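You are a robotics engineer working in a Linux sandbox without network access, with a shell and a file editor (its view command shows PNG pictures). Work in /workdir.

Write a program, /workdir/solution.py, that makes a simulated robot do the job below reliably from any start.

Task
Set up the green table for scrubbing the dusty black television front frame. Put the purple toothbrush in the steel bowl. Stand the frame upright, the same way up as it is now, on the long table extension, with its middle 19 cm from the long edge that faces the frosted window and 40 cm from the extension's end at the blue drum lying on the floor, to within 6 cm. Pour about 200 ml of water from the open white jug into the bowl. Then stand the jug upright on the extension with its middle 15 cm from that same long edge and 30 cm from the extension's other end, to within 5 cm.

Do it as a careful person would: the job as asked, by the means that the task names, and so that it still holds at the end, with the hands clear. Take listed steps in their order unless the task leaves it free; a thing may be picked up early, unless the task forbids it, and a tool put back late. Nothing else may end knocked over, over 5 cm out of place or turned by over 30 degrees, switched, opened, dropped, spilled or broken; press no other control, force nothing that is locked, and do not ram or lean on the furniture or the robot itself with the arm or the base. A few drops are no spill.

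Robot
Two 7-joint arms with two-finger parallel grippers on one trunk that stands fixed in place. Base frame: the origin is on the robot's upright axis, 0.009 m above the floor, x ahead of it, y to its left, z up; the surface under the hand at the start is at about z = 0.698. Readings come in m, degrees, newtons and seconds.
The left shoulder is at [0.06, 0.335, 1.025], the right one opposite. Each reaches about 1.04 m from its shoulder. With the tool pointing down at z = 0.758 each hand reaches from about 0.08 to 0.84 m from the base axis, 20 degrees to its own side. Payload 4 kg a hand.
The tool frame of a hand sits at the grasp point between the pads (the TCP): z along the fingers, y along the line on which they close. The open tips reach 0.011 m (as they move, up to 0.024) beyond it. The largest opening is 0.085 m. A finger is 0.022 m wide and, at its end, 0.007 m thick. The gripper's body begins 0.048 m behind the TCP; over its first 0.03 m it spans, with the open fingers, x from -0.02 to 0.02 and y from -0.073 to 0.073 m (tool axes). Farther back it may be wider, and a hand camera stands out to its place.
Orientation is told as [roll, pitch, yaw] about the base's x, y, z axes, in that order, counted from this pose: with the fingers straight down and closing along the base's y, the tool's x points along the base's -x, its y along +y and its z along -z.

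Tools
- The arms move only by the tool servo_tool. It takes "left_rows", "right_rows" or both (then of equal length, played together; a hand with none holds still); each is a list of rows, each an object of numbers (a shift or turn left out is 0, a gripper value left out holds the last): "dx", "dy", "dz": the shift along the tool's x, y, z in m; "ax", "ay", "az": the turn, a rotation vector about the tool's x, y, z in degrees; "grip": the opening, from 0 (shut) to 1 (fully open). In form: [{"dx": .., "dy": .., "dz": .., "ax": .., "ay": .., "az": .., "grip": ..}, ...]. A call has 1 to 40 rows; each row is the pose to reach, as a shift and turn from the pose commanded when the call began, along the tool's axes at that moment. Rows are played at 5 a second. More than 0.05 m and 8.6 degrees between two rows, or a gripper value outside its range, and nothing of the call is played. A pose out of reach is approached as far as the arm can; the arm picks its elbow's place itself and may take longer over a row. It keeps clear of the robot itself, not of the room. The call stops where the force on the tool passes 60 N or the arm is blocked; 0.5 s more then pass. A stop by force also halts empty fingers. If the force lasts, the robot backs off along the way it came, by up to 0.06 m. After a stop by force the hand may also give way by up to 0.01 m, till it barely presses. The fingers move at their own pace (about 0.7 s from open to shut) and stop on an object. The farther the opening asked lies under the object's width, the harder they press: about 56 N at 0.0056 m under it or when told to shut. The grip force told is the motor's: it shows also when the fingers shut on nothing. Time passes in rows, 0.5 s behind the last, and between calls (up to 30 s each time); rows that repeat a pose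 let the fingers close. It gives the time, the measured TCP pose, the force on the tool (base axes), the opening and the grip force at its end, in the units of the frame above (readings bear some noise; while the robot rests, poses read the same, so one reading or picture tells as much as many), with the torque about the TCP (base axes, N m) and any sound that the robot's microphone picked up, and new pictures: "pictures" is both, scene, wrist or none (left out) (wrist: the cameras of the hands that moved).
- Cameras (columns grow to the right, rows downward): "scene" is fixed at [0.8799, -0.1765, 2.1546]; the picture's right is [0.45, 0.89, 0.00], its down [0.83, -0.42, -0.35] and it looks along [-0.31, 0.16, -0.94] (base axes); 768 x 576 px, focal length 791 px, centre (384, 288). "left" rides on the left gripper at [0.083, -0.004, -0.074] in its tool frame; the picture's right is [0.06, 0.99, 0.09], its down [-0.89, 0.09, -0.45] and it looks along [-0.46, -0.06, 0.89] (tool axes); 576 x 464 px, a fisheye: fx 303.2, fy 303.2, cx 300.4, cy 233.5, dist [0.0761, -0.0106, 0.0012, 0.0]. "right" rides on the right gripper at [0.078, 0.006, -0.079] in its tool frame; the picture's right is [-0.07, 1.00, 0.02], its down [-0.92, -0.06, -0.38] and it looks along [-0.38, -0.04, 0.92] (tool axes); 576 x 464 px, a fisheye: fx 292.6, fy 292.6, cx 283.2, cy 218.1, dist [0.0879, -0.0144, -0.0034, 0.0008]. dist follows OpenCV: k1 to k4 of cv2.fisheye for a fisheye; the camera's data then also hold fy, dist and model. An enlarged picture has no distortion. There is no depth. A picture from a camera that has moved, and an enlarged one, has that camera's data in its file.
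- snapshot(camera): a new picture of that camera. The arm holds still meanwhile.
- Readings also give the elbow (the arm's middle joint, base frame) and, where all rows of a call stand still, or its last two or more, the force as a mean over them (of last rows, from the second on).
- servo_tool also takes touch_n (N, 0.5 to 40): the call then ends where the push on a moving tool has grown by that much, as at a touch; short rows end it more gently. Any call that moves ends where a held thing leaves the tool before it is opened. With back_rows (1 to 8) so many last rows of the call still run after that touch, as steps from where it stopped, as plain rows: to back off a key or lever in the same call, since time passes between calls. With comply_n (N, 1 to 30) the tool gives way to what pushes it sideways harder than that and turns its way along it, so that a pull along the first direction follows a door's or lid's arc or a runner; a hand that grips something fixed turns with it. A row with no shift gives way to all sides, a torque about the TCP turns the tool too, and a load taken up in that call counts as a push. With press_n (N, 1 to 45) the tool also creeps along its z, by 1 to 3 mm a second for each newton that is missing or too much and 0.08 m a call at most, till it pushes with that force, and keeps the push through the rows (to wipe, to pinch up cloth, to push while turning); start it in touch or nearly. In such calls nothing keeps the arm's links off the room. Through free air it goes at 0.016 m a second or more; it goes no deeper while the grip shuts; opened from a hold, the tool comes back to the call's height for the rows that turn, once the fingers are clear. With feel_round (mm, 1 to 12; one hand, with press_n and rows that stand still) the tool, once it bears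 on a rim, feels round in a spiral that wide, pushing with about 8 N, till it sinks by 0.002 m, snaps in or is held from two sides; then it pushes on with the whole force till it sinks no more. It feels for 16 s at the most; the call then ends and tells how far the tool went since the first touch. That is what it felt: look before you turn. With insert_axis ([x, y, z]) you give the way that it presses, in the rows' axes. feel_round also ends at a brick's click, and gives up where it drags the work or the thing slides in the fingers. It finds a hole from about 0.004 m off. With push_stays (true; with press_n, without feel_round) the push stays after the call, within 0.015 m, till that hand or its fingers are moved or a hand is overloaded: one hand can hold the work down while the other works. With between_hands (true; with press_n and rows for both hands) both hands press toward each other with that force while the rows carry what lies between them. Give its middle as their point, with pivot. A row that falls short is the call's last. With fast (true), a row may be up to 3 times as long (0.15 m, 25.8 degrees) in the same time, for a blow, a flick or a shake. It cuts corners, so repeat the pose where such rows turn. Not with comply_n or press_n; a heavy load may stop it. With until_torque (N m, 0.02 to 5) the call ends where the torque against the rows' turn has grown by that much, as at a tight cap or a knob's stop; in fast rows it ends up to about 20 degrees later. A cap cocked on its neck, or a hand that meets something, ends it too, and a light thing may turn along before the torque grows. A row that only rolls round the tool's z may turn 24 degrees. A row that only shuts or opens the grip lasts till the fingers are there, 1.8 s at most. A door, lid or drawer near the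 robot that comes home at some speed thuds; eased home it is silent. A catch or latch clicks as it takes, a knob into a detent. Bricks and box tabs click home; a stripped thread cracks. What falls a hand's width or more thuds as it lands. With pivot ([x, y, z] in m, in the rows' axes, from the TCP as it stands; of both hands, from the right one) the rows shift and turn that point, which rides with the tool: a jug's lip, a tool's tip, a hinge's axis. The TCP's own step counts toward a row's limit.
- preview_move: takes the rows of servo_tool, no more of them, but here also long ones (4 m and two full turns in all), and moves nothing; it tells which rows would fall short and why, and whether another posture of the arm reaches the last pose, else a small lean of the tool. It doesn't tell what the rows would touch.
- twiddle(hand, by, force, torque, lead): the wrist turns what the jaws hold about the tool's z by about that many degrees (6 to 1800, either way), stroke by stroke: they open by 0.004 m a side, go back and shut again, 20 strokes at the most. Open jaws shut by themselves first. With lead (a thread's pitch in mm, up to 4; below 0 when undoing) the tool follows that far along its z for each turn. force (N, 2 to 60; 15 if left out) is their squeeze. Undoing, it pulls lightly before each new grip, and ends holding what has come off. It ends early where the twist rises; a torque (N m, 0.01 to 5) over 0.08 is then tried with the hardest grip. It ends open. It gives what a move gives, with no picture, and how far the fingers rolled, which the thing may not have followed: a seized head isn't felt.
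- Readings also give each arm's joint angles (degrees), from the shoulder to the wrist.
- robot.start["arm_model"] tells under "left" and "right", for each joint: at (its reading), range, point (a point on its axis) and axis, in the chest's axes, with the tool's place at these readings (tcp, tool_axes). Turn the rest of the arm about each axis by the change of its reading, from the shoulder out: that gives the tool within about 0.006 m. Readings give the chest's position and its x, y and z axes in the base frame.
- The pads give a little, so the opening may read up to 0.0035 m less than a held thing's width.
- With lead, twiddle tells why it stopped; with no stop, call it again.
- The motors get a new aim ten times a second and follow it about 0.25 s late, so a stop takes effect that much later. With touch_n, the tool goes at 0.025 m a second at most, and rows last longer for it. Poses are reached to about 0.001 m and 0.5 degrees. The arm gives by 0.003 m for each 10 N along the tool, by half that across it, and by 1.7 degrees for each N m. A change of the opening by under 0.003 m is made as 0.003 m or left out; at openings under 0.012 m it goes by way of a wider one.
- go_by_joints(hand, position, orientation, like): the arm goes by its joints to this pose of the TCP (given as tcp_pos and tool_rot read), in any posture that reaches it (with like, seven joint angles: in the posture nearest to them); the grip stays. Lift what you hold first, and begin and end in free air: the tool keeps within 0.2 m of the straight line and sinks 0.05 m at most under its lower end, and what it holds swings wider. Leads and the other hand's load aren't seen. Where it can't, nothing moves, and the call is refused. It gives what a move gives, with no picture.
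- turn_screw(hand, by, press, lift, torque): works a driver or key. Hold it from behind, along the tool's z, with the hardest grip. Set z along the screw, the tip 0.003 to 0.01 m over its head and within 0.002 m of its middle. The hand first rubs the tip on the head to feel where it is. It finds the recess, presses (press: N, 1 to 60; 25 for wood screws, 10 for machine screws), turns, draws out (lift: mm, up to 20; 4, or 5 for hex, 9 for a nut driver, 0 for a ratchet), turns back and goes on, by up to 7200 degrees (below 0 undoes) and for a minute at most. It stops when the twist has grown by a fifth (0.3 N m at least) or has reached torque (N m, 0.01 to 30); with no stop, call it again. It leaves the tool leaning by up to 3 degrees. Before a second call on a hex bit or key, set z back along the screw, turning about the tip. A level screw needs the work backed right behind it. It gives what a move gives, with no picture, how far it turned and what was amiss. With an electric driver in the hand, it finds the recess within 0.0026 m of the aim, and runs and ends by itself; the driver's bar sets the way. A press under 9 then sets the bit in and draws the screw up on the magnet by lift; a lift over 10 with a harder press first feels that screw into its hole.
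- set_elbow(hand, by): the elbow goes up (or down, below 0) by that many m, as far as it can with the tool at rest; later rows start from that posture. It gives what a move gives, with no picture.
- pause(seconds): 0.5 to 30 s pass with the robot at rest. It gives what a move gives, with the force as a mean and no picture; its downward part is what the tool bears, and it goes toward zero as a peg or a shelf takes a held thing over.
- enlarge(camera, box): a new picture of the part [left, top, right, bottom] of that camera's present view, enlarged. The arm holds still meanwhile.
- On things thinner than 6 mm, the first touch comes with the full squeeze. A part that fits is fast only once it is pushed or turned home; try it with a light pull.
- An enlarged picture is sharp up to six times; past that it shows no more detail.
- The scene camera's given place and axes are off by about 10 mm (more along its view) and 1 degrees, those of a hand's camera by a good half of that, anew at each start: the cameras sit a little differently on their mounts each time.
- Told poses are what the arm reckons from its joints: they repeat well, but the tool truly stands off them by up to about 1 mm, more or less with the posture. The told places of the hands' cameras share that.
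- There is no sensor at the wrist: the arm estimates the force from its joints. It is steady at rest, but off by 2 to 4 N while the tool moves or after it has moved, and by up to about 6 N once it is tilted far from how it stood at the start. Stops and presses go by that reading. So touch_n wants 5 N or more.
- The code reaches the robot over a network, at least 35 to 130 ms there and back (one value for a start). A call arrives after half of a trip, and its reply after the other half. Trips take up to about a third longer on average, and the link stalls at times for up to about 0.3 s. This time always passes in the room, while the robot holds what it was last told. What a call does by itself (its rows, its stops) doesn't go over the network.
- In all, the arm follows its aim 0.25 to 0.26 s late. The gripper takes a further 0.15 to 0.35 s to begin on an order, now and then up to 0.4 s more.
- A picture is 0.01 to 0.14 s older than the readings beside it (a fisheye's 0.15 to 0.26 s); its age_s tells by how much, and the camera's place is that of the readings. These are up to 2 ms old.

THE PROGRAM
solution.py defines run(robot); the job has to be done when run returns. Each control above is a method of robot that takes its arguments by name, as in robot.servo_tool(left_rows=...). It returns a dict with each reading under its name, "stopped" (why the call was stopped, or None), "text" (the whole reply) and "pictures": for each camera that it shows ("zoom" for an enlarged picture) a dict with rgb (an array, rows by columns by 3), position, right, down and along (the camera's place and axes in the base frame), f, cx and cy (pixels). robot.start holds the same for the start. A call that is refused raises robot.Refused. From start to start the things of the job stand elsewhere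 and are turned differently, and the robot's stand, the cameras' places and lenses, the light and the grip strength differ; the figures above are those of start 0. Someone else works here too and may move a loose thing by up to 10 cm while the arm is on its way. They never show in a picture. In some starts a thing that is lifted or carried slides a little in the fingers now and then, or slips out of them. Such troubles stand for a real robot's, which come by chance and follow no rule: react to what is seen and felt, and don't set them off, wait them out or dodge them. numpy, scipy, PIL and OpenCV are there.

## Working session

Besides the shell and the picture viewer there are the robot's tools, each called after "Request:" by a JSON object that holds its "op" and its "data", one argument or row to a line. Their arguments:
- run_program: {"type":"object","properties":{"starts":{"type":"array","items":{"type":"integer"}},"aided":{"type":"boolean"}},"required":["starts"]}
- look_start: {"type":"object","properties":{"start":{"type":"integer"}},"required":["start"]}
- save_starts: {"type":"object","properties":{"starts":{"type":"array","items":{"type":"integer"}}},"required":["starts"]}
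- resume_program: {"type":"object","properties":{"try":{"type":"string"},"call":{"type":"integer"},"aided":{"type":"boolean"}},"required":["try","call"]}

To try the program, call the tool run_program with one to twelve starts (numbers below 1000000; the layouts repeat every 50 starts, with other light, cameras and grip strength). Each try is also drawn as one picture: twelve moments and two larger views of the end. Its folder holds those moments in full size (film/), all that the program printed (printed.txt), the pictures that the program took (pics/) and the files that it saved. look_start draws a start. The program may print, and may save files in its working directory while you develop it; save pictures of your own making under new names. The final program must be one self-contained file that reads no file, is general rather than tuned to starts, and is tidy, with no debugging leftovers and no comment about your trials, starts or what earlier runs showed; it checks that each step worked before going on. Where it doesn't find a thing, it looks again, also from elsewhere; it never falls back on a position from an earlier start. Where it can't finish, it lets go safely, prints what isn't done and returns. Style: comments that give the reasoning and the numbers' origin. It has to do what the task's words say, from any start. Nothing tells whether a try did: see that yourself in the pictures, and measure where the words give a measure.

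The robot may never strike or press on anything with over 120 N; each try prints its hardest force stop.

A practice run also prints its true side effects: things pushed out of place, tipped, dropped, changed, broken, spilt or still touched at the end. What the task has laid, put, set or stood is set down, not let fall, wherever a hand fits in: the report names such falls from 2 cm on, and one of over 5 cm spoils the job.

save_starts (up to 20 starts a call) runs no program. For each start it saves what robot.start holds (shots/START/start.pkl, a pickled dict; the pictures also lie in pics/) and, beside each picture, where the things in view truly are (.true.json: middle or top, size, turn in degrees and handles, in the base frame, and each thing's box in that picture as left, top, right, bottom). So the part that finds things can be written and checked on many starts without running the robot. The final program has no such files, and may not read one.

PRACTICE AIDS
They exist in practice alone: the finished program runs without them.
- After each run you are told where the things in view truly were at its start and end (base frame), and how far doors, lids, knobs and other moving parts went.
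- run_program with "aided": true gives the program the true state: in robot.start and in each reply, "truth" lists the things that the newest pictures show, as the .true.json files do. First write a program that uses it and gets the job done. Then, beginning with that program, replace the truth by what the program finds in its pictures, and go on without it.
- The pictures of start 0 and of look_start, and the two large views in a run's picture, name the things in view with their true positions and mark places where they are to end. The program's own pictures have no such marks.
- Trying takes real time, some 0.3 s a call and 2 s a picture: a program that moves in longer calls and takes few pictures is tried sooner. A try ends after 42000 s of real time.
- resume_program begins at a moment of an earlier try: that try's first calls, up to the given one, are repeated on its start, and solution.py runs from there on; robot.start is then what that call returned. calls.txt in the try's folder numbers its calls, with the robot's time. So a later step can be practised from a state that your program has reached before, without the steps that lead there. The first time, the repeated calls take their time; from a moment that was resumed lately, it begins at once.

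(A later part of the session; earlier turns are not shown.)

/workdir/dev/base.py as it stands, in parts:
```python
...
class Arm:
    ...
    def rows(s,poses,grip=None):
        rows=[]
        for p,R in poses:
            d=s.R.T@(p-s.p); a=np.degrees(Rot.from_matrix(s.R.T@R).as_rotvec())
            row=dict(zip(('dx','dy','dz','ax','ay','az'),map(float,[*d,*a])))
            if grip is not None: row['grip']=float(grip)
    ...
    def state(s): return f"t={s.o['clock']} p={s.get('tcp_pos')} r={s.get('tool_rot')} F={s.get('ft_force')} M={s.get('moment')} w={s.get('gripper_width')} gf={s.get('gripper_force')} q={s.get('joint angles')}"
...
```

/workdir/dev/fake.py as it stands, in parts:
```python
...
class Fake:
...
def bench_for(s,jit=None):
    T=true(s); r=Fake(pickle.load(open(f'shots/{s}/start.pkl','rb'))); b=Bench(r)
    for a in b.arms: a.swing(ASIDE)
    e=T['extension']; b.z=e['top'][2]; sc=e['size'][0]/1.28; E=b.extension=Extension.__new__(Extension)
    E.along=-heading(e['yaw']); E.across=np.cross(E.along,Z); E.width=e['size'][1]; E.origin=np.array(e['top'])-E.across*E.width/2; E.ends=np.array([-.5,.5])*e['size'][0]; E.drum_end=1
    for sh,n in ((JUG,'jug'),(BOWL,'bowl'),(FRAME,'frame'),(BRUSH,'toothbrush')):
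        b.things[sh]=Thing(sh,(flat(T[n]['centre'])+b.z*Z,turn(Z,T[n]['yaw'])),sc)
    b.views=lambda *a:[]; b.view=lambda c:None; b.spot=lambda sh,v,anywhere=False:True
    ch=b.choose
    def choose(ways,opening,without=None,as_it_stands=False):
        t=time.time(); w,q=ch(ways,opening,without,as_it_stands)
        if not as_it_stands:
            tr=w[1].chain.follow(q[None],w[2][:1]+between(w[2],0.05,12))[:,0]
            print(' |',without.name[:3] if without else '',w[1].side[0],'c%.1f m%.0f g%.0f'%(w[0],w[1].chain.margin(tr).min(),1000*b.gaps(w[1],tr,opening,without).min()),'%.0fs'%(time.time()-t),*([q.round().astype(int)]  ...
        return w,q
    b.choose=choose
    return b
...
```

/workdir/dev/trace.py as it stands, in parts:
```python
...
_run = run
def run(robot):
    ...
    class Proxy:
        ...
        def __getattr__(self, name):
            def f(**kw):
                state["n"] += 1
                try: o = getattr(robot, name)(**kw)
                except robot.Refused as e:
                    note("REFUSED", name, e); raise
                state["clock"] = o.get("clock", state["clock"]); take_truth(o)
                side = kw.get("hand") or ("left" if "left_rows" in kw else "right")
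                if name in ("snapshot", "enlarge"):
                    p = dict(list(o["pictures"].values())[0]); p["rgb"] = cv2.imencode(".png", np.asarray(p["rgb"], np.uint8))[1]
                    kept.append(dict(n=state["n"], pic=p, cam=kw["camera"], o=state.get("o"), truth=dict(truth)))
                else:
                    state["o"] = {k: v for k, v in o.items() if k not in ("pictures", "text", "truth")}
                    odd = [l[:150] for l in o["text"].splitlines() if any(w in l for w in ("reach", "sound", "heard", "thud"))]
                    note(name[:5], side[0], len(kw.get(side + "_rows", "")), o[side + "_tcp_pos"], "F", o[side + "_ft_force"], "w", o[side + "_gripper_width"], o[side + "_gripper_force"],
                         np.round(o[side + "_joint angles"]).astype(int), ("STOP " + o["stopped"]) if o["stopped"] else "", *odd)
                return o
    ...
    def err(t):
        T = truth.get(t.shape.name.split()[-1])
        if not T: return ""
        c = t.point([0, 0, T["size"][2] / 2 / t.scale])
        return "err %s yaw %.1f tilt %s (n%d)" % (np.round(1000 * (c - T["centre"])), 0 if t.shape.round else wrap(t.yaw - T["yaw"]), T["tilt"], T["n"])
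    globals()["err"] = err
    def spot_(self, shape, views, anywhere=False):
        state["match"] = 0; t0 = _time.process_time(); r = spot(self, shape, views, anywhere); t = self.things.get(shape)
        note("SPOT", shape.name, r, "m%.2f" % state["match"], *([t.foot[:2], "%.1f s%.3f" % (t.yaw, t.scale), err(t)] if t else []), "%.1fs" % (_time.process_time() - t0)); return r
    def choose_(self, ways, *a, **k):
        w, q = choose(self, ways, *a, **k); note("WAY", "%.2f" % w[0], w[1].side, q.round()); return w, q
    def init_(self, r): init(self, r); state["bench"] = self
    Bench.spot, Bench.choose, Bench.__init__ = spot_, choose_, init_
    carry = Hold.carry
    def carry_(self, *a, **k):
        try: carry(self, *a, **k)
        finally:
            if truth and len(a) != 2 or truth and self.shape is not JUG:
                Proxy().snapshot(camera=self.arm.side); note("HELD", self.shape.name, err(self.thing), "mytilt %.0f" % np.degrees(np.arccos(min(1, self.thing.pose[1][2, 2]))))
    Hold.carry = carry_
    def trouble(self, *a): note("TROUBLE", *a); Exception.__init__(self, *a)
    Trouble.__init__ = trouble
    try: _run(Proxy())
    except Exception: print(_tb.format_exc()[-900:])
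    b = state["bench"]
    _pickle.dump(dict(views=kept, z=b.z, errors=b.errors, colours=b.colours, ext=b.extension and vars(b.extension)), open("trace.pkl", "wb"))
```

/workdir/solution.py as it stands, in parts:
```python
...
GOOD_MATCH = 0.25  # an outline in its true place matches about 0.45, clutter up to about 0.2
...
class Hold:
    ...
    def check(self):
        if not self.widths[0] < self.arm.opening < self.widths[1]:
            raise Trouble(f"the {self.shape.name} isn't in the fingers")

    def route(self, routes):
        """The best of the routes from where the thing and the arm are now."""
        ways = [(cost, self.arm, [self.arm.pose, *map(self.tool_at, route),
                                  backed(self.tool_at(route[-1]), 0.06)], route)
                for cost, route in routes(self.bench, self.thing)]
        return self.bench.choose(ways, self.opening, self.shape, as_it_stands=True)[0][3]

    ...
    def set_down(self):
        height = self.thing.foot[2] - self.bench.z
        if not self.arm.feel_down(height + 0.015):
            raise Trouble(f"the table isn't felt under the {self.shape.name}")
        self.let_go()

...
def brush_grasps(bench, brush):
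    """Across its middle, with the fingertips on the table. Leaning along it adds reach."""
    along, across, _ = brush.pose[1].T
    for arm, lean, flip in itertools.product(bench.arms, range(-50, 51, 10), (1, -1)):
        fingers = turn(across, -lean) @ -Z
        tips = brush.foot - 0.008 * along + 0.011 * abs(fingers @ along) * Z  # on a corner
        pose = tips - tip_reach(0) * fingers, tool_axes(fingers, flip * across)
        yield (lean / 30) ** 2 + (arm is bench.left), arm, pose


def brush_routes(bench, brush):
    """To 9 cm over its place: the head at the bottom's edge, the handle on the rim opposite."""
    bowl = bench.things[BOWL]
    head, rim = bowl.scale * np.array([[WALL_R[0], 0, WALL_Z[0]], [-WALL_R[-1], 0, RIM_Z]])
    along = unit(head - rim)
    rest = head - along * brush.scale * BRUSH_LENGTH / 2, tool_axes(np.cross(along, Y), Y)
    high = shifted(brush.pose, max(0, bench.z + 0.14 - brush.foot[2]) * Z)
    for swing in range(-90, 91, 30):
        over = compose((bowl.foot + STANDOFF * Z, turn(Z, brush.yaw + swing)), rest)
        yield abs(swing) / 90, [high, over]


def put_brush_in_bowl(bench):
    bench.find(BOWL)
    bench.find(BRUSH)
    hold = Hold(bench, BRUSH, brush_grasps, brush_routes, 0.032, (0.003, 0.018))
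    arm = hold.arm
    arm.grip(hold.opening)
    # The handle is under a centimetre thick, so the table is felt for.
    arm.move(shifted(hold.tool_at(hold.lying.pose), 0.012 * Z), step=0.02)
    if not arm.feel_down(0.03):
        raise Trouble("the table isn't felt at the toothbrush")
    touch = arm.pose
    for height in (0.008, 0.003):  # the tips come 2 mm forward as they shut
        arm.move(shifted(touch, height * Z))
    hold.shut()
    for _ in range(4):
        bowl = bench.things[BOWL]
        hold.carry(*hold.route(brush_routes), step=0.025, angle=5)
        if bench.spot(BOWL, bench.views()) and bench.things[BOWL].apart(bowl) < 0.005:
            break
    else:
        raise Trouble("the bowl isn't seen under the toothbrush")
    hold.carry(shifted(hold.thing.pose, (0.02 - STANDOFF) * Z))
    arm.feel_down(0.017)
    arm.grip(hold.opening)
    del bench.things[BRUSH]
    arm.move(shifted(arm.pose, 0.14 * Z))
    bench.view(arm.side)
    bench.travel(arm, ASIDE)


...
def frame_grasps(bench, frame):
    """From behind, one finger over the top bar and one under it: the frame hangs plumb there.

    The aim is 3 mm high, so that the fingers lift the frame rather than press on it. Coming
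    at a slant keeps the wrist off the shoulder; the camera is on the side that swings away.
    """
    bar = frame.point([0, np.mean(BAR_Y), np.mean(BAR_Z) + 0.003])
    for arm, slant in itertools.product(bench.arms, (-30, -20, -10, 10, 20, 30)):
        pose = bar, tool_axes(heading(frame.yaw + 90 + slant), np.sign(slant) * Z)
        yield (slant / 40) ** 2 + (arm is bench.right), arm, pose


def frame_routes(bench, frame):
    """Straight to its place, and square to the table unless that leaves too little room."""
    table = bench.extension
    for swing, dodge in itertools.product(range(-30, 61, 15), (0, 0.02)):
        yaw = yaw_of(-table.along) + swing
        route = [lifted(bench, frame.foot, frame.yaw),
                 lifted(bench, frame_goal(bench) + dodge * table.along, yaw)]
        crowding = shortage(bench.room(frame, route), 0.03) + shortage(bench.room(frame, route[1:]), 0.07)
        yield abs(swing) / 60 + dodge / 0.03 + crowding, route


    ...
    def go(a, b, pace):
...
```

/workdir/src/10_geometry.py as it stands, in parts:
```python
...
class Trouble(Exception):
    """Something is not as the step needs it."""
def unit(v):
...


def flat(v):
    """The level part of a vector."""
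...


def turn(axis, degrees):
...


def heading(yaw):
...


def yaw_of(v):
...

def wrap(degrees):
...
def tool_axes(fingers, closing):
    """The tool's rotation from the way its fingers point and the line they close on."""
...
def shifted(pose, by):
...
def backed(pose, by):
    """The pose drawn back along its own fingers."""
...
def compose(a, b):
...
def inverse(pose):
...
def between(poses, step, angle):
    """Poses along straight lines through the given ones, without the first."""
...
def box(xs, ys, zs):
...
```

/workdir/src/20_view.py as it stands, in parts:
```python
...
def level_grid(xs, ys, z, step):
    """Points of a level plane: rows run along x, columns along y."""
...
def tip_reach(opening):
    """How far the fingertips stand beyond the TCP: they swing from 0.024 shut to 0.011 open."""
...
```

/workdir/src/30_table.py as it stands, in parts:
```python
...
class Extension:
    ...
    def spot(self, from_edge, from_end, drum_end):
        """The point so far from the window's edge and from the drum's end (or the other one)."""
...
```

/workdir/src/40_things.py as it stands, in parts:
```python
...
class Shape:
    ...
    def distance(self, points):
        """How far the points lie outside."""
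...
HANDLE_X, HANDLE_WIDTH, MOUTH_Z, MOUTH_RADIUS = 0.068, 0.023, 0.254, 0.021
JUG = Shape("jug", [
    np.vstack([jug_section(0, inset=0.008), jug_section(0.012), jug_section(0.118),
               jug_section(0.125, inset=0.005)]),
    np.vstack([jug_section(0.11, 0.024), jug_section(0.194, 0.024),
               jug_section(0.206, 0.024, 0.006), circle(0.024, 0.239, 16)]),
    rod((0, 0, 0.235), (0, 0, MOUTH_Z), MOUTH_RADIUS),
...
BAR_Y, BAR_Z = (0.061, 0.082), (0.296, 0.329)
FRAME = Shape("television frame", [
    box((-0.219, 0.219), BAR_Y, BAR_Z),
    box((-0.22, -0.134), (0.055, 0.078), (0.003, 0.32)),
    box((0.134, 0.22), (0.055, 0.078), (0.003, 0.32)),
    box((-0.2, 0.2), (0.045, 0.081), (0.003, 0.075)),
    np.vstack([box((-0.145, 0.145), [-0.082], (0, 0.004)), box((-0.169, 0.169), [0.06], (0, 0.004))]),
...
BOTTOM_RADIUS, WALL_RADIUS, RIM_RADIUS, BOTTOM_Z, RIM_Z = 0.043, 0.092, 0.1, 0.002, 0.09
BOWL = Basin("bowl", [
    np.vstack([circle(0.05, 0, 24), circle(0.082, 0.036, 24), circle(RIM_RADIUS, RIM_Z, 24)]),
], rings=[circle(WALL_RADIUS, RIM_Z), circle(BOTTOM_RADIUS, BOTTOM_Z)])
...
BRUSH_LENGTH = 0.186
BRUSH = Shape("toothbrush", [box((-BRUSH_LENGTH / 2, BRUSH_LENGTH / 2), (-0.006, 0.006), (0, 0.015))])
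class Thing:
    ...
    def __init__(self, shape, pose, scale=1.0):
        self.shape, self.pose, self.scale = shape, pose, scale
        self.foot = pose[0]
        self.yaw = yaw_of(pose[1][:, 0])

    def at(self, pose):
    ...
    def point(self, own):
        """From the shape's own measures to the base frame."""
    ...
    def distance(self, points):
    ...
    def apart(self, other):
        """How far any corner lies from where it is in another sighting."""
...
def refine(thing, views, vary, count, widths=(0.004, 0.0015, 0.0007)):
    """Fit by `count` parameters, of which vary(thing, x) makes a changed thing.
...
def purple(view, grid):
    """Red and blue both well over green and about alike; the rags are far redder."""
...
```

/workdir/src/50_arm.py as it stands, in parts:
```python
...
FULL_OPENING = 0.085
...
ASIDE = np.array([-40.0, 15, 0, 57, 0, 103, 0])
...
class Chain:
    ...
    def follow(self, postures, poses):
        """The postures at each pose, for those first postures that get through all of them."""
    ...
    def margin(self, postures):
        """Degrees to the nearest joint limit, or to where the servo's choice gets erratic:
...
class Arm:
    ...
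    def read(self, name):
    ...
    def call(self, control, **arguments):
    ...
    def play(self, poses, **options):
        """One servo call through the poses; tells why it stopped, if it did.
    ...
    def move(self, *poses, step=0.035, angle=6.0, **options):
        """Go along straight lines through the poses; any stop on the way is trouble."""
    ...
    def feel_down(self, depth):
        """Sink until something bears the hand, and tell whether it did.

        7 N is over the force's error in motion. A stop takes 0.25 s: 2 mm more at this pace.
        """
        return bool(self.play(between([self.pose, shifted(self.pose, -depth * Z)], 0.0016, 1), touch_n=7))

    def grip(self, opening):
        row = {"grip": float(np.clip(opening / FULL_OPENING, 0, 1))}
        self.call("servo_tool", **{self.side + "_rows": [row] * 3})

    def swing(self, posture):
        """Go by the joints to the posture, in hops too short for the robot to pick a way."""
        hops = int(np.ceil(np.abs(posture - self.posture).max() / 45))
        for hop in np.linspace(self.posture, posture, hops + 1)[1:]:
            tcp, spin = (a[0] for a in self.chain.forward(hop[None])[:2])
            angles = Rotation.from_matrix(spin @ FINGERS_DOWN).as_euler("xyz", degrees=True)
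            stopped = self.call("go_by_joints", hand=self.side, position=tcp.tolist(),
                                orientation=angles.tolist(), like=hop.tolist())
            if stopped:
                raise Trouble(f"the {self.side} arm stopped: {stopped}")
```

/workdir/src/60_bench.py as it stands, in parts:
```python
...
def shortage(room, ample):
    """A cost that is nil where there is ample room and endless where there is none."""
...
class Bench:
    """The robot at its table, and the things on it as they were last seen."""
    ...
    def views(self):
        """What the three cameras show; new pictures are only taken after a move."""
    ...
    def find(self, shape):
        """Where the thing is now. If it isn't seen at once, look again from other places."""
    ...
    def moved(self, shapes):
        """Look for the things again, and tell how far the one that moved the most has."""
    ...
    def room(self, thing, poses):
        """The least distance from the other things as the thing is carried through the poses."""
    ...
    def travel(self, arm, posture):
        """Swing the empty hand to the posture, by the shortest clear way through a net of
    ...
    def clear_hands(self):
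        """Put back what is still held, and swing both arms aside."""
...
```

```bash
cd /workdir && cat > src/70_steps.py <<'E'


# --------------------------------------------------------------------------------------
# Taking, carrying and setting down
# --------------------------------------------------------------------------------------

STANDOFF = 0.09  # the last look is from here: the open fingers are still clear of the thing
CARRY = 0.025    # things are carried this low, so that one that slips out lands on its foot


class Handling:
    """A way to take a thing and where to carry it.

    grasps(bench, thing) gives (cost, arm, tool pose), routes(bench, thing) gives (cost, the
    thing's poses). The fingers come with this opening and shut to within these widths.
    """

    def __init__(self, shape, grasps, routes, opening, widths):
        self.shape, self.grasps, self.routes = shape, grasps, routes
        self.opening, self.widths = opening, widths

    def plan(self, bench, thing):
        """Choose a grasp together with a route that the arm can then follow."""
        ways = []
        for (cost, arm, pose), (more, route) in itertools.product(self.grasps(bench, thing),
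                                                                  self.routes(bench, thing)):
            grasp = compose(inverse(thing.pose), pose)
            poses = [backed(pose, STANDOFF), pose, *(compose(place, grasp) for place in route)]
            ways.append((cost + more, arm, poses + [backed(poses[-1], STANDOFF)], grasp))
        return bench.choose(ways, self.opening, self.shape)


class Hold:
    """One thing in one hand, from the approach to the letting go."""

    def __init__(self, bench, handling):
        """Bring the open hand to the standoff. Anything may be moved while the arm is on its
        way, so look again from there, and plan anew until nothing has changed."""
        self.bench, self.handling, self.shape = bench, handling, handling.shape
        for _ in range(4):
            planned = bench.things[self.shape]
            _, way, posture = handling.plan(bench, planned)
            if not way:
                raise Trouble(f"there is no clear way to take the {self.shape.name}")
            _, self.arm, _, self.grasp = way
            bench.travel(bench.arms[self.arm is bench.left], ASIDE)
            bench.travel(self.arm, posture)
            self.arm.grip(FULL_OPENING)
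            if not bench.spot(self.shape, bench.views()):
                bench.find(self.shape)
            elif max(bench.things[self.shape].apart(planned), self.others_moved()) < 0.02:
                break
        else:
            raise Trouble(f"the {self.shape.name} isn't seen in one place")
        self.lying = bench.things[self.shape]
        self.trail = [shifted(self.lying.pose, CARRY * Z)]
        self.arm.grip(handling.opening)
        self.empty_force = self.arm.read("ft_force")
        bench.hold = self

    @property
    def thing(self):
        return self.lying.at(compose(self.arm.pose, inverse(self.grasp)))

    def tool_at(self, place):
        return compose(place, self.grasp)

    def others_moved(self):
        return self.bench.moved([shape for shape in (BOWL, JUG, FRAME) if shape is not self.shape])

    def holds(self):
        return self.handling.widths[0] < self.arm.opening < self.handling.widths[1]

    def check(self):
        self.bench.things[self.shape] = self.thing
        if not self.holds():
            raise Trouble(f"the {self.shape.name} isn't in the fingers")

    def shut(self):
        self.arm.grip(0)
        self.check()
        # The fingers centre the thing between them; along them it stays where it was.
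        place, spin = compose(inverse(self.arm.pose), self.lying.pose)
        place[1] = inverse(self.grasp)[0][1]
        self.grasp = inverse((place, spin))

    def take(self):
        self.arm.move(self.tool_at(self.lying.pose), step=0.015)
        self.shut()
        self.carry(shifted(self.thing.pose, CARRY * Z), step=0.005)

    def resight(self):
        """See how the thing sits in the fingers now, as it may have turned or slid in them."""
        tcp = self.arm.pose[0]

        def in_hand(thing, x):
            spin = Rotation.from_rotvec(x[:3] / 0.1).as_matrix()
            return thing.at((tcp + spin @ (thing.foot - tcp) + x[3:], spin @ thing.pose[1]))

        thing, match = refine(self.thing, self.bench.views(), in_hand, 6, (0.008, 0.003, 0.001))
        note("RESIGHT", "%.2f" % match, "was", err(self.thing), "now", err(thing))
        if match > GOOD_MATCH:
            self.grasp = compose(inverse(thing.pose), self.arm.pose)
        self.check()

    def route(self, routes):
        """The best of the routes from where the thing and the arm are now."""
        ways = [(cost, self.arm, [self.arm.pose, *map(self.tool_at, route),
                                  backed(self.tool_at(route[-1]), STANDOFF)], route)
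                for cost, route in routes(self.bench, self.thing)]
        _, way, _ = self.bench.choose(ways, self.handling.opening, self.shape, as_it_stands=True)
        if not way:
            raise Trouble(f"there is no clear way to carry the {self.shape.name}")
        return way[3]

    def carry(self, *places, step=0.015, angle=3.0):
        self.trail += between([self.thing.pose, *places], 0.045, 8)
        self.arm.move(*map(self.tool_at, places), step=step, angle=angle)
        self.check()

    def retrace(self, mark, step=0.015, angle=4.0):
        """Go back the way that the thing came, to where its trail was so long."""
        gaps = [self.thing.apart(self.thing.at(place)) for place in self.trail]
        back = self.trail[mark - 1:max(mark, np.argmin(gaps))][::-1]
        self.arm.move(*map(self.tool_at, back), step=step, angle=angle)
        del self.trail[mark:]
        self.check()

    def set_down(self):
        lowest = self.thing.point(self.shape.corners)[:, 2].min()
        if not self.arm.feel_down(lowest - self.bench.z + 0.02):
            raise Trouble(f"the table isn't felt under the {self.shape.name}")
        self.let_go(backed(self.arm.pose, STANDOFF))

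    def let_go(self, away):
        """Open and withdraw. Fingers that lost their hold stay shut: the thing may be next to them."""
        thing = self.thing
        self.bench.things[self.shape] = thing.at(self.bench.upright(thing.foot, thing.yaw))
        if self.holds():
            self.arm.grip(self.handling.opening)
        self.bench.hold = None
        self.arm.move(away, step=0.015)

    def put_back(self):
        """After trouble, set the thing down where it came from, or else where it is."""
        try:
            if self.holds():
                self.retrace(1)
        except Trouble as trouble:
            print(f"On the way back, {trouble}.")
        if self.holds():
            self.set_down()
        else:
            self.let_go(backed(self.arm.pose, STANDOFF))


# --------------------------------------------------------------------------------------
# The toothbrush
# --------------------------------------------------------------------------------------


def brush_grasps(bench, brush):
    """Across its middle, with the fingertips on the table. Leaning along it adds reach."""
    along, across, _ = brush.pose[1].T
    for arm, lean, flip in itertools.product(bench.arms, range(-50, 51, 10), (1, -1)):
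        fingers = turn(across, -lean) @ -Z
        tips = brush.foot - 0.008 * along + 0.011 * abs(fingers @ along) * Z  # on a corner
        pose = tips - tip_reach(0) * fingers, tool_axes(fingers, flip * across)
        yield (lean / 30) ** 2 + (arm is bench.left), arm, pose


def brush_routes(bench, brush):
    """To 9 cm over its place: the head at the bottom's edge, the handle on the rim opposite."""
    bowl = bench.things[BOWL]
    head, rim = bowl.scale * np.array([[BOTTOM_RADIUS, 0, BOTTOM_Z], [-WALL_RADIUS, 0, RIM_Z]])
    along = unit(head - rim)
    rest = head - along * brush.scale * BRUSH_LENGTH / 2, tool_axes(np.cross(along, Y), Y)
    high = shifted(brush.pose, max(0, bench.z + RIM_Z + 0.05 - brush.foot[2]) * Z)
    for swing in range(-90, 91, 30):
        over = compose((bowl.foot + STANDOFF * Z, turn(Z, brush.yaw + swing)), rest)
        yield abs(swing) / 90 + shortage(bench.room(brush, [high, over]) + 0.01, 0), [high, over]


def put_brush_in_bowl(bench):
    bench.find(BRUSH)
    hold = Hold(bench, Handling(BRUSH, brush_grasps, brush_routes, 0.032, (0.003, 0.018)))
    arm = hold.arm
    # The handle is under a centimetre thick, so the table is felt for.
    arm.move(shifted(hold.tool_at(hold.lying.pose), 0.012 * Z), step=0.02)
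    if not arm.feel_down(0.03):
        raise Trouble("the table isn't felt at the toothbrush")
    touch = arm.pose
    for height in (0.008, 0.003):  # the tips come 2 mm forward as they shut
        arm.move(shifted(touch, height * Z))
    hold.shut()
    for _ in range(4):
        bowl = bench.things[BOWL]
        hold.carry(*hold.route(brush_routes), step=0.025, angle=5)
        if bench.spot(BOWL, bench.views()) and bench.things[BOWL].apart(bowl) < 0.005:
            break
    else:
        raise Trouble("the bowl isn't seen under the toothbrush")
    # It stops 3 mm short: the light bowl would slide before a touch is felt.
    hold.carry(shifted(hold.thing.pose, (0.02 - STANDOFF) * Z))
    arm.feel_down(0.017)
    hold.let_go(shifted(arm.pose, 0.14 * Z))
    del bench.things[BRUSH]


def brush_is_in_bowl(bench):
    """At least a quarter of the brush's 15 square cm shows purple through the bowl's opening."""
    step = 0.0015
    grid = level_grid((-0.1, 0.1), (-0.1, 0.1), RIM_Z, step)
    opening = bench.find(BOWL).point(grid[np.linalg.norm(flat(grid), axis=-1) < WALL_RADIUS])
    return any(purple(view, opening).sum() * step ** 2 > 3.5e-4 for view in bench.views())


# --------------------------------------------------------------------------------------
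# The frame
# --------------------------------------------------------------------------------------


def frame_goal(bench):
    return bench.extension.spot(0.19, 0.40, drum_end=True)


def frame_grasps(bench, frame):
    """From behind, one finger over the top bar and one under it: the frame hangs plumb there.

    The aim is 3 mm high, so that the fingers lift the frame rather than press on it. Coming
    at a slant keeps the wrist off the shoulder; the camera is on the side that swings away.
    """
    bar = frame.point([0, np.mean(BAR_Y), np.mean(BAR_Z) + 0.003])
    for arm, slant in itertools.product(bench.arms, (-30, -20, -10, 10, 20, 30)):
        pose = bar, tool_axes(heading(frame.yaw + 90 + slant), np.sign(slant) * Z)
        yield (slant / 40) ** 2 + (arm is bench.right), arm, pose


def frame_routes(bench, frame):
    """Straight to its place, and square to the table unless that leaves too little room."""
    table = bench.extension
    for swing, dodge in itertools.product(range(-30, 61, 15), (0, 0.02)):
        yaw = yaw_of(-table.along) + swing
        route = [bench.upright(frame.foot, frame.yaw, CARRY),
                 bench.upright(frame_goal(bench) + dodge * table.along, yaw, CARRY)]
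        crowding = shortage(bench.room(frame, route), 0.03) + shortage(bench.room(frame, route[1:]), 0.07)
        yield abs(swing) / 60 + dodge / 0.03 + crowding, route


def stand_frame(bench):
    hold = Hold(bench, Handling(FRAME, frame_grasps, frame_routes, FULL_OPENING, (0.015, 0.05)))
    hold.take()
    hold.carry(*hold.route(frame_routes))
    hold.set_down()


def frame_is_placed(bench):
    """Within the 6 cm asked, less 2 cm for the errors of measuring."""
    return np.linalg.norm(bench.find(FRAME).foot - frame_goal(bench)) < 0.04
E
cat > src/80_pour.py <<'E'


# --------------------------------------------------------------------------------------
# The jug
# --------------------------------------------------------------------------------------

WATER = 200  # ml
LIP = np.array([-MOUTH_RADIUS, 0, MOUTH_Z])
DRY_TILT, STEEPEST = 60, 122  # filled to its shoulder it would begin to run; it is all but empty
ARC = 7                       # places on the way round the bowl


def jug_goal(bench):
    return bench.extension.spot(0.15, 0.30, drum_end=False)


def neck_grasps(bench, jug):
    """From above, with the tips at the neck's foot. The jug hangs plumb and turns any way."""
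    for roll in range(0, 360, 45):
        pose = jug.point([0, 0, 0.241]) + tip_reach(2 * MOUTH_RADIUS) * Z, tool_axes(-Z, heading(roll))
        yield 0, bench.right, pose


def handle_grasps(bench, jug):
    """Level and at a slant, with one finger through the handle and the bar at the pads' middle.

    Taken from straight behind, the jug would tip in the fingers, which only hold that turn by
    friction. At a slant it bears against the pads' edges. More than 62 degrees would bring
    the inner finger within a centimetre of the jug's wall.
    """
    for slant in (62, -62):
        fingers = -heading(jug.yaw + slant)
        bar = jug.point([HANDLE_X, 0, 0.176])
        yield 0, bench.right, (bar - 0.005 * fingers, tool_axes(fingers, np.cross(fingers, Z)))


def round_the_bowl(bench, jug, foot, yaw):
    """Upright places from the jug's to another one, on an arc that keeps off the bowl."""
    middle = bench.things[BOWL].foot
    a, b = flat(jug.foot - middle), flat(foot - middle)
    bearings = yaw_of(a) + np.linspace(0, wrap(yaw_of(b) - yaw_of(a)), ARC)
    radii = np.linspace(np.linalg.norm(a), np.linalg.norm(b), ARC)
    radii[1:-1] = np.maximum(radii[1:-1], 0.23)  # the brush's end, the jug's corner and 2 cm
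    yaws = jug.yaw + np.linspace(0, wrap(yaw - jug.yaw), ARC)
    return [bench.upright(middle + radius * heading(bearing), yaw, CARRY)
            for radius, bearing, yaw in zip(radii, bearings, yaws)]


def by_the_neck(places):
    """The handling that stands the jug in one of the places (foot, yaw)."""
    def routes(bench, jug):
        for (foot, yaw), turn_late in itertools.product(places, (False, True)):
            route = round_the_bowl(bench, jug, foot, jug.yaw if turn_late else yaw)
            route.append(bench.upright(foot, yaw, CARRY))
            yield abs(wrap(yaw - jug.yaw)) / 360 + turn_late / 10 + shortage(bench.room(jug, route), 0.04), route

    return Handling(JUG, neck_grasps, routes, FULL_OPENING, (0.03, 0.055))


def shift_jug(bench, places):
    hold = Hold(bench, by_the_neck(places))
    hold.take()
    hold.carry(*hold.route(hold.handling.routes), angle=5)
    hold.set_down()


def tilted(bench, jug, yaws, tilt):
    """The jug's pose at a tilt of the pour. Its handle swings from one yaw to the other before
    any water runs, which keeps the wrist within reach.

    The lip comes in and down as far as the jug's face lets it: 2.5 cm off the table and
    1.7 cm off the brush's end, wherever on the rim that lies.
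    """
    tilts = [0, 20, 45, 70, 90, 130]
    back = np.interp(tilt, tilts, [0.21, 0.15, 0.085, 0.04, 0.03, 0.02])
    high = np.interp(tilt, tilts, [0.279, 0.29, 0.268, 0.226, 0.193, 0.14])
    yaw = np.interp(tilt, [0, DRY_TILT], yaws)
    spin = turn(Z, yaw) @ turn(Y, -tilt)
    lip = bench.things[BOWL].foot + jug.scale * (back * heading(yaw) + high * Z)
    return lip - jug.scale * spin @ LIP, spin


def pouring_routes(bench, jug):
    """To the bowl, through the whole tilt and back; best from over the extension. The yaws
    span what the right arm reaches with the one slant at the handle and with the other."""
    table = bench.extension
    for yaws in [*itertools.product((-140, -155), range(-210, -149, 10)),
                 *itertools.product([-65], range(-75, 1, 15))]:
        tilts = [tilted(bench, jug, yaws, tilt) for tilt in (0, 20, 45, DRY_TILT, 90, STEEPEST)]
        route = round_the_bowl(bench, jug, tilts[0][0], yaws[0]) + tilts[1:]
        overhang = np.clip((table.depth(tilts[0][0]) + 0.07 - table.width) / 0.02, 0, 3)
        crowding = shortage(bench.room(jug, route), 0.03)
        yield abs(yaws[1] - yaws[0]) / 100 + overhang + crowding, route + tilts[-2::-1]


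POURING = Handling(JUG, handle_grasps, pouring_routes, 0.048, (0.017, 0.032))


def ready_jug(bench):
    """Turn the jug's handle to the hand first, if that makes the pour clearly easier."""
    jug, table = bench.find(JUG), bench.extension
    least, best = POURING.plan(bench, jug)[0], None
    feet = [jug.foot + (depth - table.depth(jug.foot)) * table.across + run * table.along
            for depth in (0.11, 0.15, 0.2) for run in (0, -0.05, -0.1, -0.3)]
    for foot in sorted(feet, key=lambda foot: np.linalg.norm(foot - jug.foot)):
        effort = 1.5 + np.linalg.norm(foot - jug.foot) / 0.2
        # Its final place comes only after the pour.
        if effort + 1 > least or np.linalg.norm(foot - jug_goal(bench)) < 0.07:
            continue
        for yaw in (-135, -20):
            cost = effort + POURING.plan(bench, jug.at(bench.upright(foot, yaw)))[0]
            if cost < least:
                cost += by_the_neck([(foot, yaw)]).plan(bench, jug)[0] / 2
            if cost < least:
                least, best = cost, (foot, yaw)
    if best:
        shift_jug(bench, [best])


def kept_by_tilt(jug):
    """Tilts, and the millilitres that the jug keeps at each: all of its room under the lip."""
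    cells = box(*(np.arange(low + 0.0025, high, 0.005)
                  for low, high in zip(JUG.corners.min(0), JUG.corners.max(0))))
    cells = cells[JUG.distance(cells) < -0.001] - LIP
    tilts = np.arange(STEEPEST, DRY_TILT - 1, -2)
    return tilts, [(0.5 * jug.scale) ** 3 * np.sum(cells @ turn(Y, -tilt)[2] < 0) for tilt in tilts]


def let_run(bench, hold, since):
    """Hold the jug still and count what runs out, until it is enough or clearly won't be.
    Gives the millilitres that would yet run out at this tilt.

    Each move shifts the force reading by about 1 N, but at rest it is steady to 0.02 N, or
    2 ml. The water over the lip runs off as 1 - exp(-t / 9 s); fitting that curve fills in
    the moments of moving. The median passes over a reading in which the arm was settling.
    """
    before, times, gone = bench.poured, [], []
    while True:
        hold.arm.call("pause", seconds=0.5)
        hold.check()
        times.append(bench.readings["clock"] - 0.25 - since)
        gone.append(hold.arm.read("mean force")[2] / 0.00981)
        note("FF", bench.readings["clock"], np.degrees(np.arccos(hold.thing.pose[1][2, 2])).round(), hold.arm.read("mean force")[2], since)
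        if len(times) < 6:
            continue
        # The next move takes effect 0.7 s after the middle of the last reading.
        shares = 1 - np.exp(-np.r_[times, times[-1] + 0.7] / 9)
        over_lip = np.median(np.diff(gone) / np.diff(shares[:-1]))
        if over_lip < 25:
            bench.poured = before
            return 0
        misfits = np.diff(gone) - over_lip * np.diff(shares[:-1])
        bench.poured = before + over_lip * shares[-1] + misfits[abs(misfits) < 5].sum()
        note("POURED", over_lip, bench.poured)
        to_come = over_lip * (1 - shares[-1])
        if bench.poured > WATER - 3 or bench.poured + to_come < WATER + 15 or times[-1] > 25:
            return to_come


def measure_out(bench, hold, yaws):
    """Tilt step by step, each time so far that 1.3 times the water still wanted could run out."""
    tilts, kept = kept_by_tilt(hold.thing)
    # It holds less than it weighs; 100 ml more allow for the error of weighing.
    keep = (hold.empty_force - hold.arm.read("ft_force"))[2] / 0.00981 + 100
    tilt = DRY_TILT
    while tilt < STEEPEST:
        before, tilt = tilt, np.interp(keep, kept, tilts)
        steps = np.linspace(before, tilt, int((tilt - before) / 2.5) + 2)[1:]
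        hold.carry(*[tilted(bench, hold.lying, yaws, step) for step in steps], step=0.03, angle=5)
        # The rows end 0.5 s before the reply, and the arm is 0.25 s late.
        to_come = let_run(bench, hold, bench.readings["clock"] - 0.4)
        if bench.poured > WATER - 12:
            return
        keep -= max(1.3 * (WATER - bench.poured) - to_come, 30)
    raise Trouble("no more water runs from the jug")


def pour_water(bench):
    ready_jug(bench)
    hold = Hold(bench, POURING)
    hold.take()
    for _ in range(4):
        hold.resight()
        route = hold.route(pouring_routes)
        yaws = np.unwrap([hold.lying.at(route[i]).yaw for i in (ARC - 1, ARC + 2)], period=360)
        hold.carry(*route[:ARC])
        if hold.others_moved() > 0.015:
            continue
        hold.resight()
        bowl, upright = bench.things[BOWL], len(hold.trail)
        hold.carry(*[tilted(bench, hold.lying, yaws, tilt) for tilt in range(0, DRY_TILT + 1, 5)], step=0.03, angle=4)
        hold.resight()
        if bench.spot(BOWL, bench.views()) and bench.things[BOWL].apart(bowl) < 0.015:
            break
        hold.retrace(upright)
    else:
        raise Trouble("the bowl isn't seen under the jug's mouth")
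    measure_out(bench, hold, yaws)
    hold.retrace(upright, step=0.03, angle=8)
    hold.resight()
    hold.others_moved()
    hold.carry(*hold.route(ending_routes))
    hold.set_down()


def water_is_poured(bench):
    return bench.poured > 0.9 * WATER


def ending_routes(bench, jug):
    for swing in range(-60, 61, 15):
        route = round_the_bowl(bench, jug, jug_goal(bench), jug.yaw + swing)
        yield abs(swing) / 100 + shortage(bench.room(jug, route), 0.03), route


def place_jug(bench):
    shift_jug(bench, [(jug_goal(bench), bench.things[JUG].yaw + swing) for swing in (0, -45, 45, 90)])


def jug_is_placed(bench):
    """Within the 5 cm asked, less 2 cm for the errors of measuring."""
    return np.linalg.norm(bench.find(JUG).foot - jug_goal(bench)) < 0.03
E
cat > src/90_run.py <<'E'


# --------------------------------------------------------------------------------------
# The job
# --------------------------------------------------------------------------------------

STEPS = [  # what is to be done, how to tell that it is, and how to do it
    ("measure the table", lambda bench: bench.extension is not None, Bench.survey),
    ("put the toothbrush in the bowl", brush_is_in_bowl, put_brush_in_bowl),
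    ("stand the frame in its place", frame_is_placed, stand_frame),
    ("pour the water", water_is_poured, pour_water),
    ("stand the jug in its place", jug_is_placed, place_jug),
]
MOST_TRIES = 5


def run(robot):
    """Always do the first step that isn't seen to be done, so that all still hold at the end."""
    bench = Bench(robot)
    tries = [0] * len(STEPS)
    step = 0
    while tries[step] <= MOST_TRIES:
        try:
            if bench.extension:
                bench.clear_hands()
            for step, (_, is_done, do) in enumerate(STEPS):
                if not is_done(bench):
                    break
            else:
                print(f"All is done; about {bench.poured:.0f} ml are in the bowl.")
                return
            if tries[step] < MOST_TRIES:
                do(bench)
        except Trouble as trouble:
            print(f"While trying to {STEPS[step][0]}: {trouble}.")
        tries[step] += 1
    print("Not done, or not seen to be done: " + "; ".join(name for name, _, _ in STEPS[step:]) + ".")
E
python3 - <<'E'
s=open('/workdir/src/40_things.py').read()
s=s.replace("self.yaw = yaw_of(pose[1][:, 0])","self.yaw = wrap(yaw_of(pose[1][:, 1]) - 90)  # things are only tilted about their y")
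open('/workdir/src/40_things.py','w').write(s)
s=open('/workdir/src/50_arm.py').read()
s=s.replace('''        return bool(self.play(between([self.pose, shifted(self.pose, -depth * Z)], 0.0016, 1), touch_n=7))
''','''        rows = between([self.pose, shifted(self.pose, -depth * Z)], 0.0016, 1)
        return any(self.play(rows[first:first + 40], touch_n=7) for first in range(0, len(rows), 40))
''')
open('/workdir/src/50_arm.py','w').write(s)
s=open('/workdir/src/70_steps.py').read()
s=s.replace(" + shortage(bench.room(brush, [high, over]) + 0.01, 0)","")
open('/workdir/src/70_steps.py','w').write(s)

s=open('/workdir/dev/fake.py').read()
a=s.index("    ch=b.choose")
s=s[:a]+'''    return b
note=lambda *a:None
Hold.resight=lambda s:None
Hold.holds=lambda s:s.arm.opening<0.02
def measure_out(b,hold,yaws):
    hold.carry(*[tilted(b,hold.lying,yaws,t) for t in range(60,116,5)]); b.poured=200; print(' yaws',yaws.round(),end='')
_init=Hold.__init__
def init(self,b,h):
    t=time.time(); c,w,q=h.plan(b,b.things[h.shape])
    if w:
        tr=w[1].chain.follow(q[None],w[2][:1]+between(w[2],0.05,12))[:,0]
        print(' |',h.grasps.__name__[:2],w[1].side[0],'c%.1f/%.1f m%.0f g%.0f'%(w[0],c,w[1].chain.margin(tr).min(),1000*b.gaps(w[1],tr,h.opening,h.shape).min()),*([q.round().astype(int)] if V else []),end='')
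    _init(self,b,h)
Hold.__init__=init
V='v' in sys.argv
if __name__=='__main__':
  for s in [int(x) for x in sys.argv[1:] if x!='v']:
    b=bench_for(s%50); t0=time.time(); mv=''
    if s>=50:
        rg=np.random.default_rng(s); sh=[BOWL,JUG,BOWL,JUG,FRAME,BRUSH][rg.integers(6)]; t=b.things[sh]
        while True:
            d=rg.uniform(.05,.1)*heading(rg.uniform(0,360)); p=shifted(t.pose,d)
            if b.room(t,[p])>0.015 and b.extension.depth(p[0])>0.06 and (sh is BRUSH or t.at(p).distance(b.things[BRUSH].point(BRUSH.skin)).min()>0.015): break
        b.things[sh]=t.at(p); mv='%s%s'%(sh.name[:2],(100*d[:2]).round().astype(int))
    print('%2d %4.0f'%(s,b.things[JUG].yaw),mv,end='')
    for f in (put_brush_in_bowl,stand_frame,pour_water):
        try: f(b); b.clear_hands()
        except Trouble as e:
            print(' !!',f.__name__,e,end=''); b.hold=None
            for a in b.arms: a.swing(ASIDE)
    print(' min %.0f n%d %.0fs'%(b.robot.minm,b.robot.n,time.time()-t0),flush=True)
'''
open('/workdir/dev/fake.py','w').write(s)
E
export OMP_NUM_THREADS=1 OPENBLAS_NUM_THREADS=1; (python3 dev/fake.py $(seq 0 14) > /tmp/f1 2>&1 &  python3 dev/fake.py $(seq 15 29) > /tmp/f2 2>&1; wait); cat /tmp/f1 /tmp/f2
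```

```text
 0  -47  | br r c0.4/0.4 m22 g40 | fr l c0.6/0.6 m19 g68 | ne r c0.2/0.2 m22 g146 | ha r c0.3/0.4 m17 g108 yaws [-140. -170.] min 19 n75 5s
 1    5  | br r c0.4/0.7 m15 g41 | fr l c0.6/0.6 m18 g74 | ne r c0.5/0.5 m19 g166 | ha r c0.1/0.1 m20 g111 yaws [-155. -170.] min 18 n73 6s
 2  -92  | br r c0.4/0.4 m20 g41 | fr l c0.3/0.4 m17 g63 | ne r c0.1/0.1 m20 g159 | ha r c0.2/0.2 m24 g111 yaws [-155. -180.] min 17 n75 5s
 3  -63  | br r c1.0/8.8 m5 g18 | fr l c0.2/0.3 m17 g88 | ne r c0.2/0.2 m24 g130 | ha r c0.3/0.3 m21 g64 yaws [-155. -190.] min 11 n74 9s
 4 -108  | br r c0.4/0.4 m23 g41 | fr l c0.5/0.5 m20 g34 | ne r c0.1/0.1 m26 g141 | ha r c0.2/1.5 m10 g114 yaws [-155. -180.] min 10 n73 11s
 5  160  | br r c0.4/0.6 m16 g41 | fr l c0.3/0.3 m20 g48 | ne r c0.2/0.2 m21 g159 | ha r c0.2/0.5 m15 g111 yaws [-155. -180.] min 19 n72 5s
 6  -90  | br r c0.4/0.4 m21 g42 | fr l c0.5/0.5 m20 g41 | ne r c0.1/0.1 m21 g167 | ha r c0.1/0.2 m17 g111 yaws [-155. -170.] min 21 n74 4s
 7  -93  | br r c1.0/1.0 m25 g35 | fr l c0.6/0.6 m23 g99 | ne r c0.1/0.1 m19 g192 | ha r c0.1/0.1 m19 g108 yaws [-155. -170.] min 19 n73 4s
 8  -22  | br r c1.0/1.0 m25 g35 | fr l c0.3/0.3 m19 g67 | ne r c0.3/0.3 m18 g157 | ha r c0.2/0.2 m19 g111 yaws [-155. -180.] min 19 n74 5s
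 9   87  | br r c0.4/0.7 m15 g40 | fr l c0.5/0.5 m23 g84 | ne r c0.5/0.5 m19 g175 | ha r c0.2/0.2 m23 g111 yaws [-155. -180.] min 17 n72 6s
10  -74  | br r c0.4/0.4 m25 g41 | fr l c0.6/0.7 m16 g56 | ne r c0.7/0.7 m20 g140 | ha r c0.3/0.3 m18 g111 yaws [-140. -160.] min 16 n76 5s
11   78  | br r c1.0/1.2 m32 g29 | fr l c0.6/0.6 m18 g90 | ne r c0.4/0.4 m19 g47 | ha r c0.3/0.3 m25 g107 yaws [-140. -170.] min 18 n72 6s
12   -2  | br r c0.4/0.7 m15 g42 | fr l c0.6/0.6 m20 g70 | ne r c1.1/1.1 m18 g173 | ha r c0.4/0.4 m18 g114 yaws [-155. -170.] min 16 n74 5s
13 -173  | br r c0.4/0.4 m21 g42 | fr l c0.3/0.5 m16 g56 | ne r c0.5/0.5 m21 g147 | ha r c0.3/0.3 m21 g97 yaws [-155. -180.] min 15 n72 5s
14  172  | br r c0.4/0.4 m28 g39 | fr l c0.5/0.5 m21 g35 | ne r c0.2/0.2 m20 g132 | ha r c0.2/0.2 m20 g107 yaws [-155. -180.] min 20 n72 5s
15   -5  | br r c0.1/0.3 m16 g34 | fr l c0.6/0.6 m20 g58 | ha r c3.5/3.5 m22 g36 yaws [-65. -15.] min 21 n62 7s
16 -174  | br r c0.4/0.6 m16 g40 | fr l c0.2/0.2 m18 g67 | ne r c0.1/0.1 m20 g103 | ha r c0.2/0.2 m20 g108 yaws [-155. -180.] min 18 n72 5s
17  -49  | br r c0.4/0.4 m26 g39 | fr l c0.6/0.6 m20 g45 | ne r c0.2/0.2 m19 g137 | ha r c0.1/0.3 m16 g108 yaws [-155. -160.] min 18 n77 5s
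18  179  | br r c1.0/1.5 m14 g33 | fr l c0.5/0.5 m22 g103 | ne r c0.1/0.1 m24 g122 | ha r c0.2/0.2 m19 g111 yaws [-155. -180.] min 20 n74 5s
19  -88  | br r c1.0/1.0 m31 g41 | fr l c0.6/0.6 m19 g90 | ne r c0.5/0.5 m18 g161 | ha r c0.2/0.2 m20 g111 yaws [-155. -170.] min 19 n72 4s
20  176  | br r c0.8/0.8 m17 g42 | fr l c0.3/0.3 m20 g58 | ne r c0.1/0.1 m20 g154 | ha r c0.2/0.2 m20 g114 yaws [-155. -180.] min 19 n72 5s
21    3  | br r c1.0/1.0 m22 g43 | fr l c0.5/0.5 m24 g108 | ne r c0.7/0.7 m23 g110 | ha r c0.3/0.3 m22 g107 yaws [-155. -180.] min 17 n74 5s
22  -93  | br r c0.4/0.4 m24 g41 | fr l c0.4/0.4 m21 g51 | ne r c0.4/0.4 m21 g143 | ha r c0.1/1.5 m9 g111 yaws [-155. -180.] min 9 n75 7s
23  -93  | br r c0.4/0.4 m27 g39 | fr l c0.5/0.5 m24 g50 | ne r c1.6/1.6 m22 g152 | ha r c1.0/1.5 m13 g108 yaws [-155. -180.] min 13 n74 8s
24  -82  | br r c1.0/1.0 m30 g43 | fr l c0.5/0.5 m18 g89 | ne r c0.1/0.1 m20 g166 | ha r c0.1/0.1 m20 g114 yaws [-155. -170.] min 19 n73 4s
25  178  | br r c1.8/2.2 m18 g25 | fr l c0.6/0.6 m19 g106 | ne r c0.1/0.1 m22 g200 | ha r c0.3/0.7 m14 g111 yaws [-155. -190.] min 14 n76 8s
26   96  | br r c0.8/0.9 m17 g41 | fr l c0.5/0.5 m20 g78 | ne r c0.4/0.4 m21 g124 | ha r c0.1/0.1 m19 g101 yaws [-155. -170.] min 19 n71 4s
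27  -61  | br r c1.0/1.0 m27 g38 | fr l c0.5/0.5 m22 g91 | ne r c0.2/0.2 m18 g119 | ha r c0.2/0.2 m19 g111 yaws [-155. -180.] min 18 n73 5s
28   78  | br r c0.4/0.4 m25 g41 | fr l c0.3/0.5 m16 g39 | ne r c1.3/2.6 m9 g60 | ha r c0.6/1.0 m13 g111 yaws [-155. -170.] min 11 n72 12s
29  -35  | br r c0.4/0.4 m20 g41 | fr l c0.5/0.5 m18 g56 | ne r c0.3/0.3 m21 g134 | ha r c0.1/0.1 m21 g111 yaws [-155. -170.] min 17 n72 5s
```

```bash
cd /workdir && python3 - <<'E'
s=open('dev/trace.py').read()
s=s.replace('o=state.get("o"), truth=dict(truth)))','o=state.get("o"), truth=dict(truth), held=(lambda h: h and (h.shape.name, h.thing.pose, h.thing.scale))(state["bench"].hold), things={t.shape.name: (t.pose, t.scale) for t in state["bench"].things.values()}))')
s=s.replace('''w, q = choose(self, ways, *a, **k); note("WAY", "%.2f" % w[0], w[1].side, q.round()); return w, q''','''c, w, q = r = choose(self, ways, *a, **k); note("WAY", "%.2f" % c, *([w[1].side, q.round()] if w else [])); return r''')
a=s.index("    carry = Hold.carry"); b=s.index("    def trouble(")
s=s[:a]+s[b:]
s=s.replace('''    try: _run(Proxy())''','''    t_start = _time.time()
    try: _run(Proxy())''').replace('''    b = state["bench"]
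''','''    b = state["bench"]; note("REAL %.0f s, cpu %.0f s" % (_time.time() - t_start, _time.process_time()))
''')
s=s.replace('''T["tilt"], T["n"])''','''"%s/%.0f" % (T["tilt"], np.degrees(np.arccos(min(1, t.pose[1][2, 2])))), T["n"])''')
open('dev/trace.py','w').write(s)
E
./b
```

```text
1616 solution.py
```

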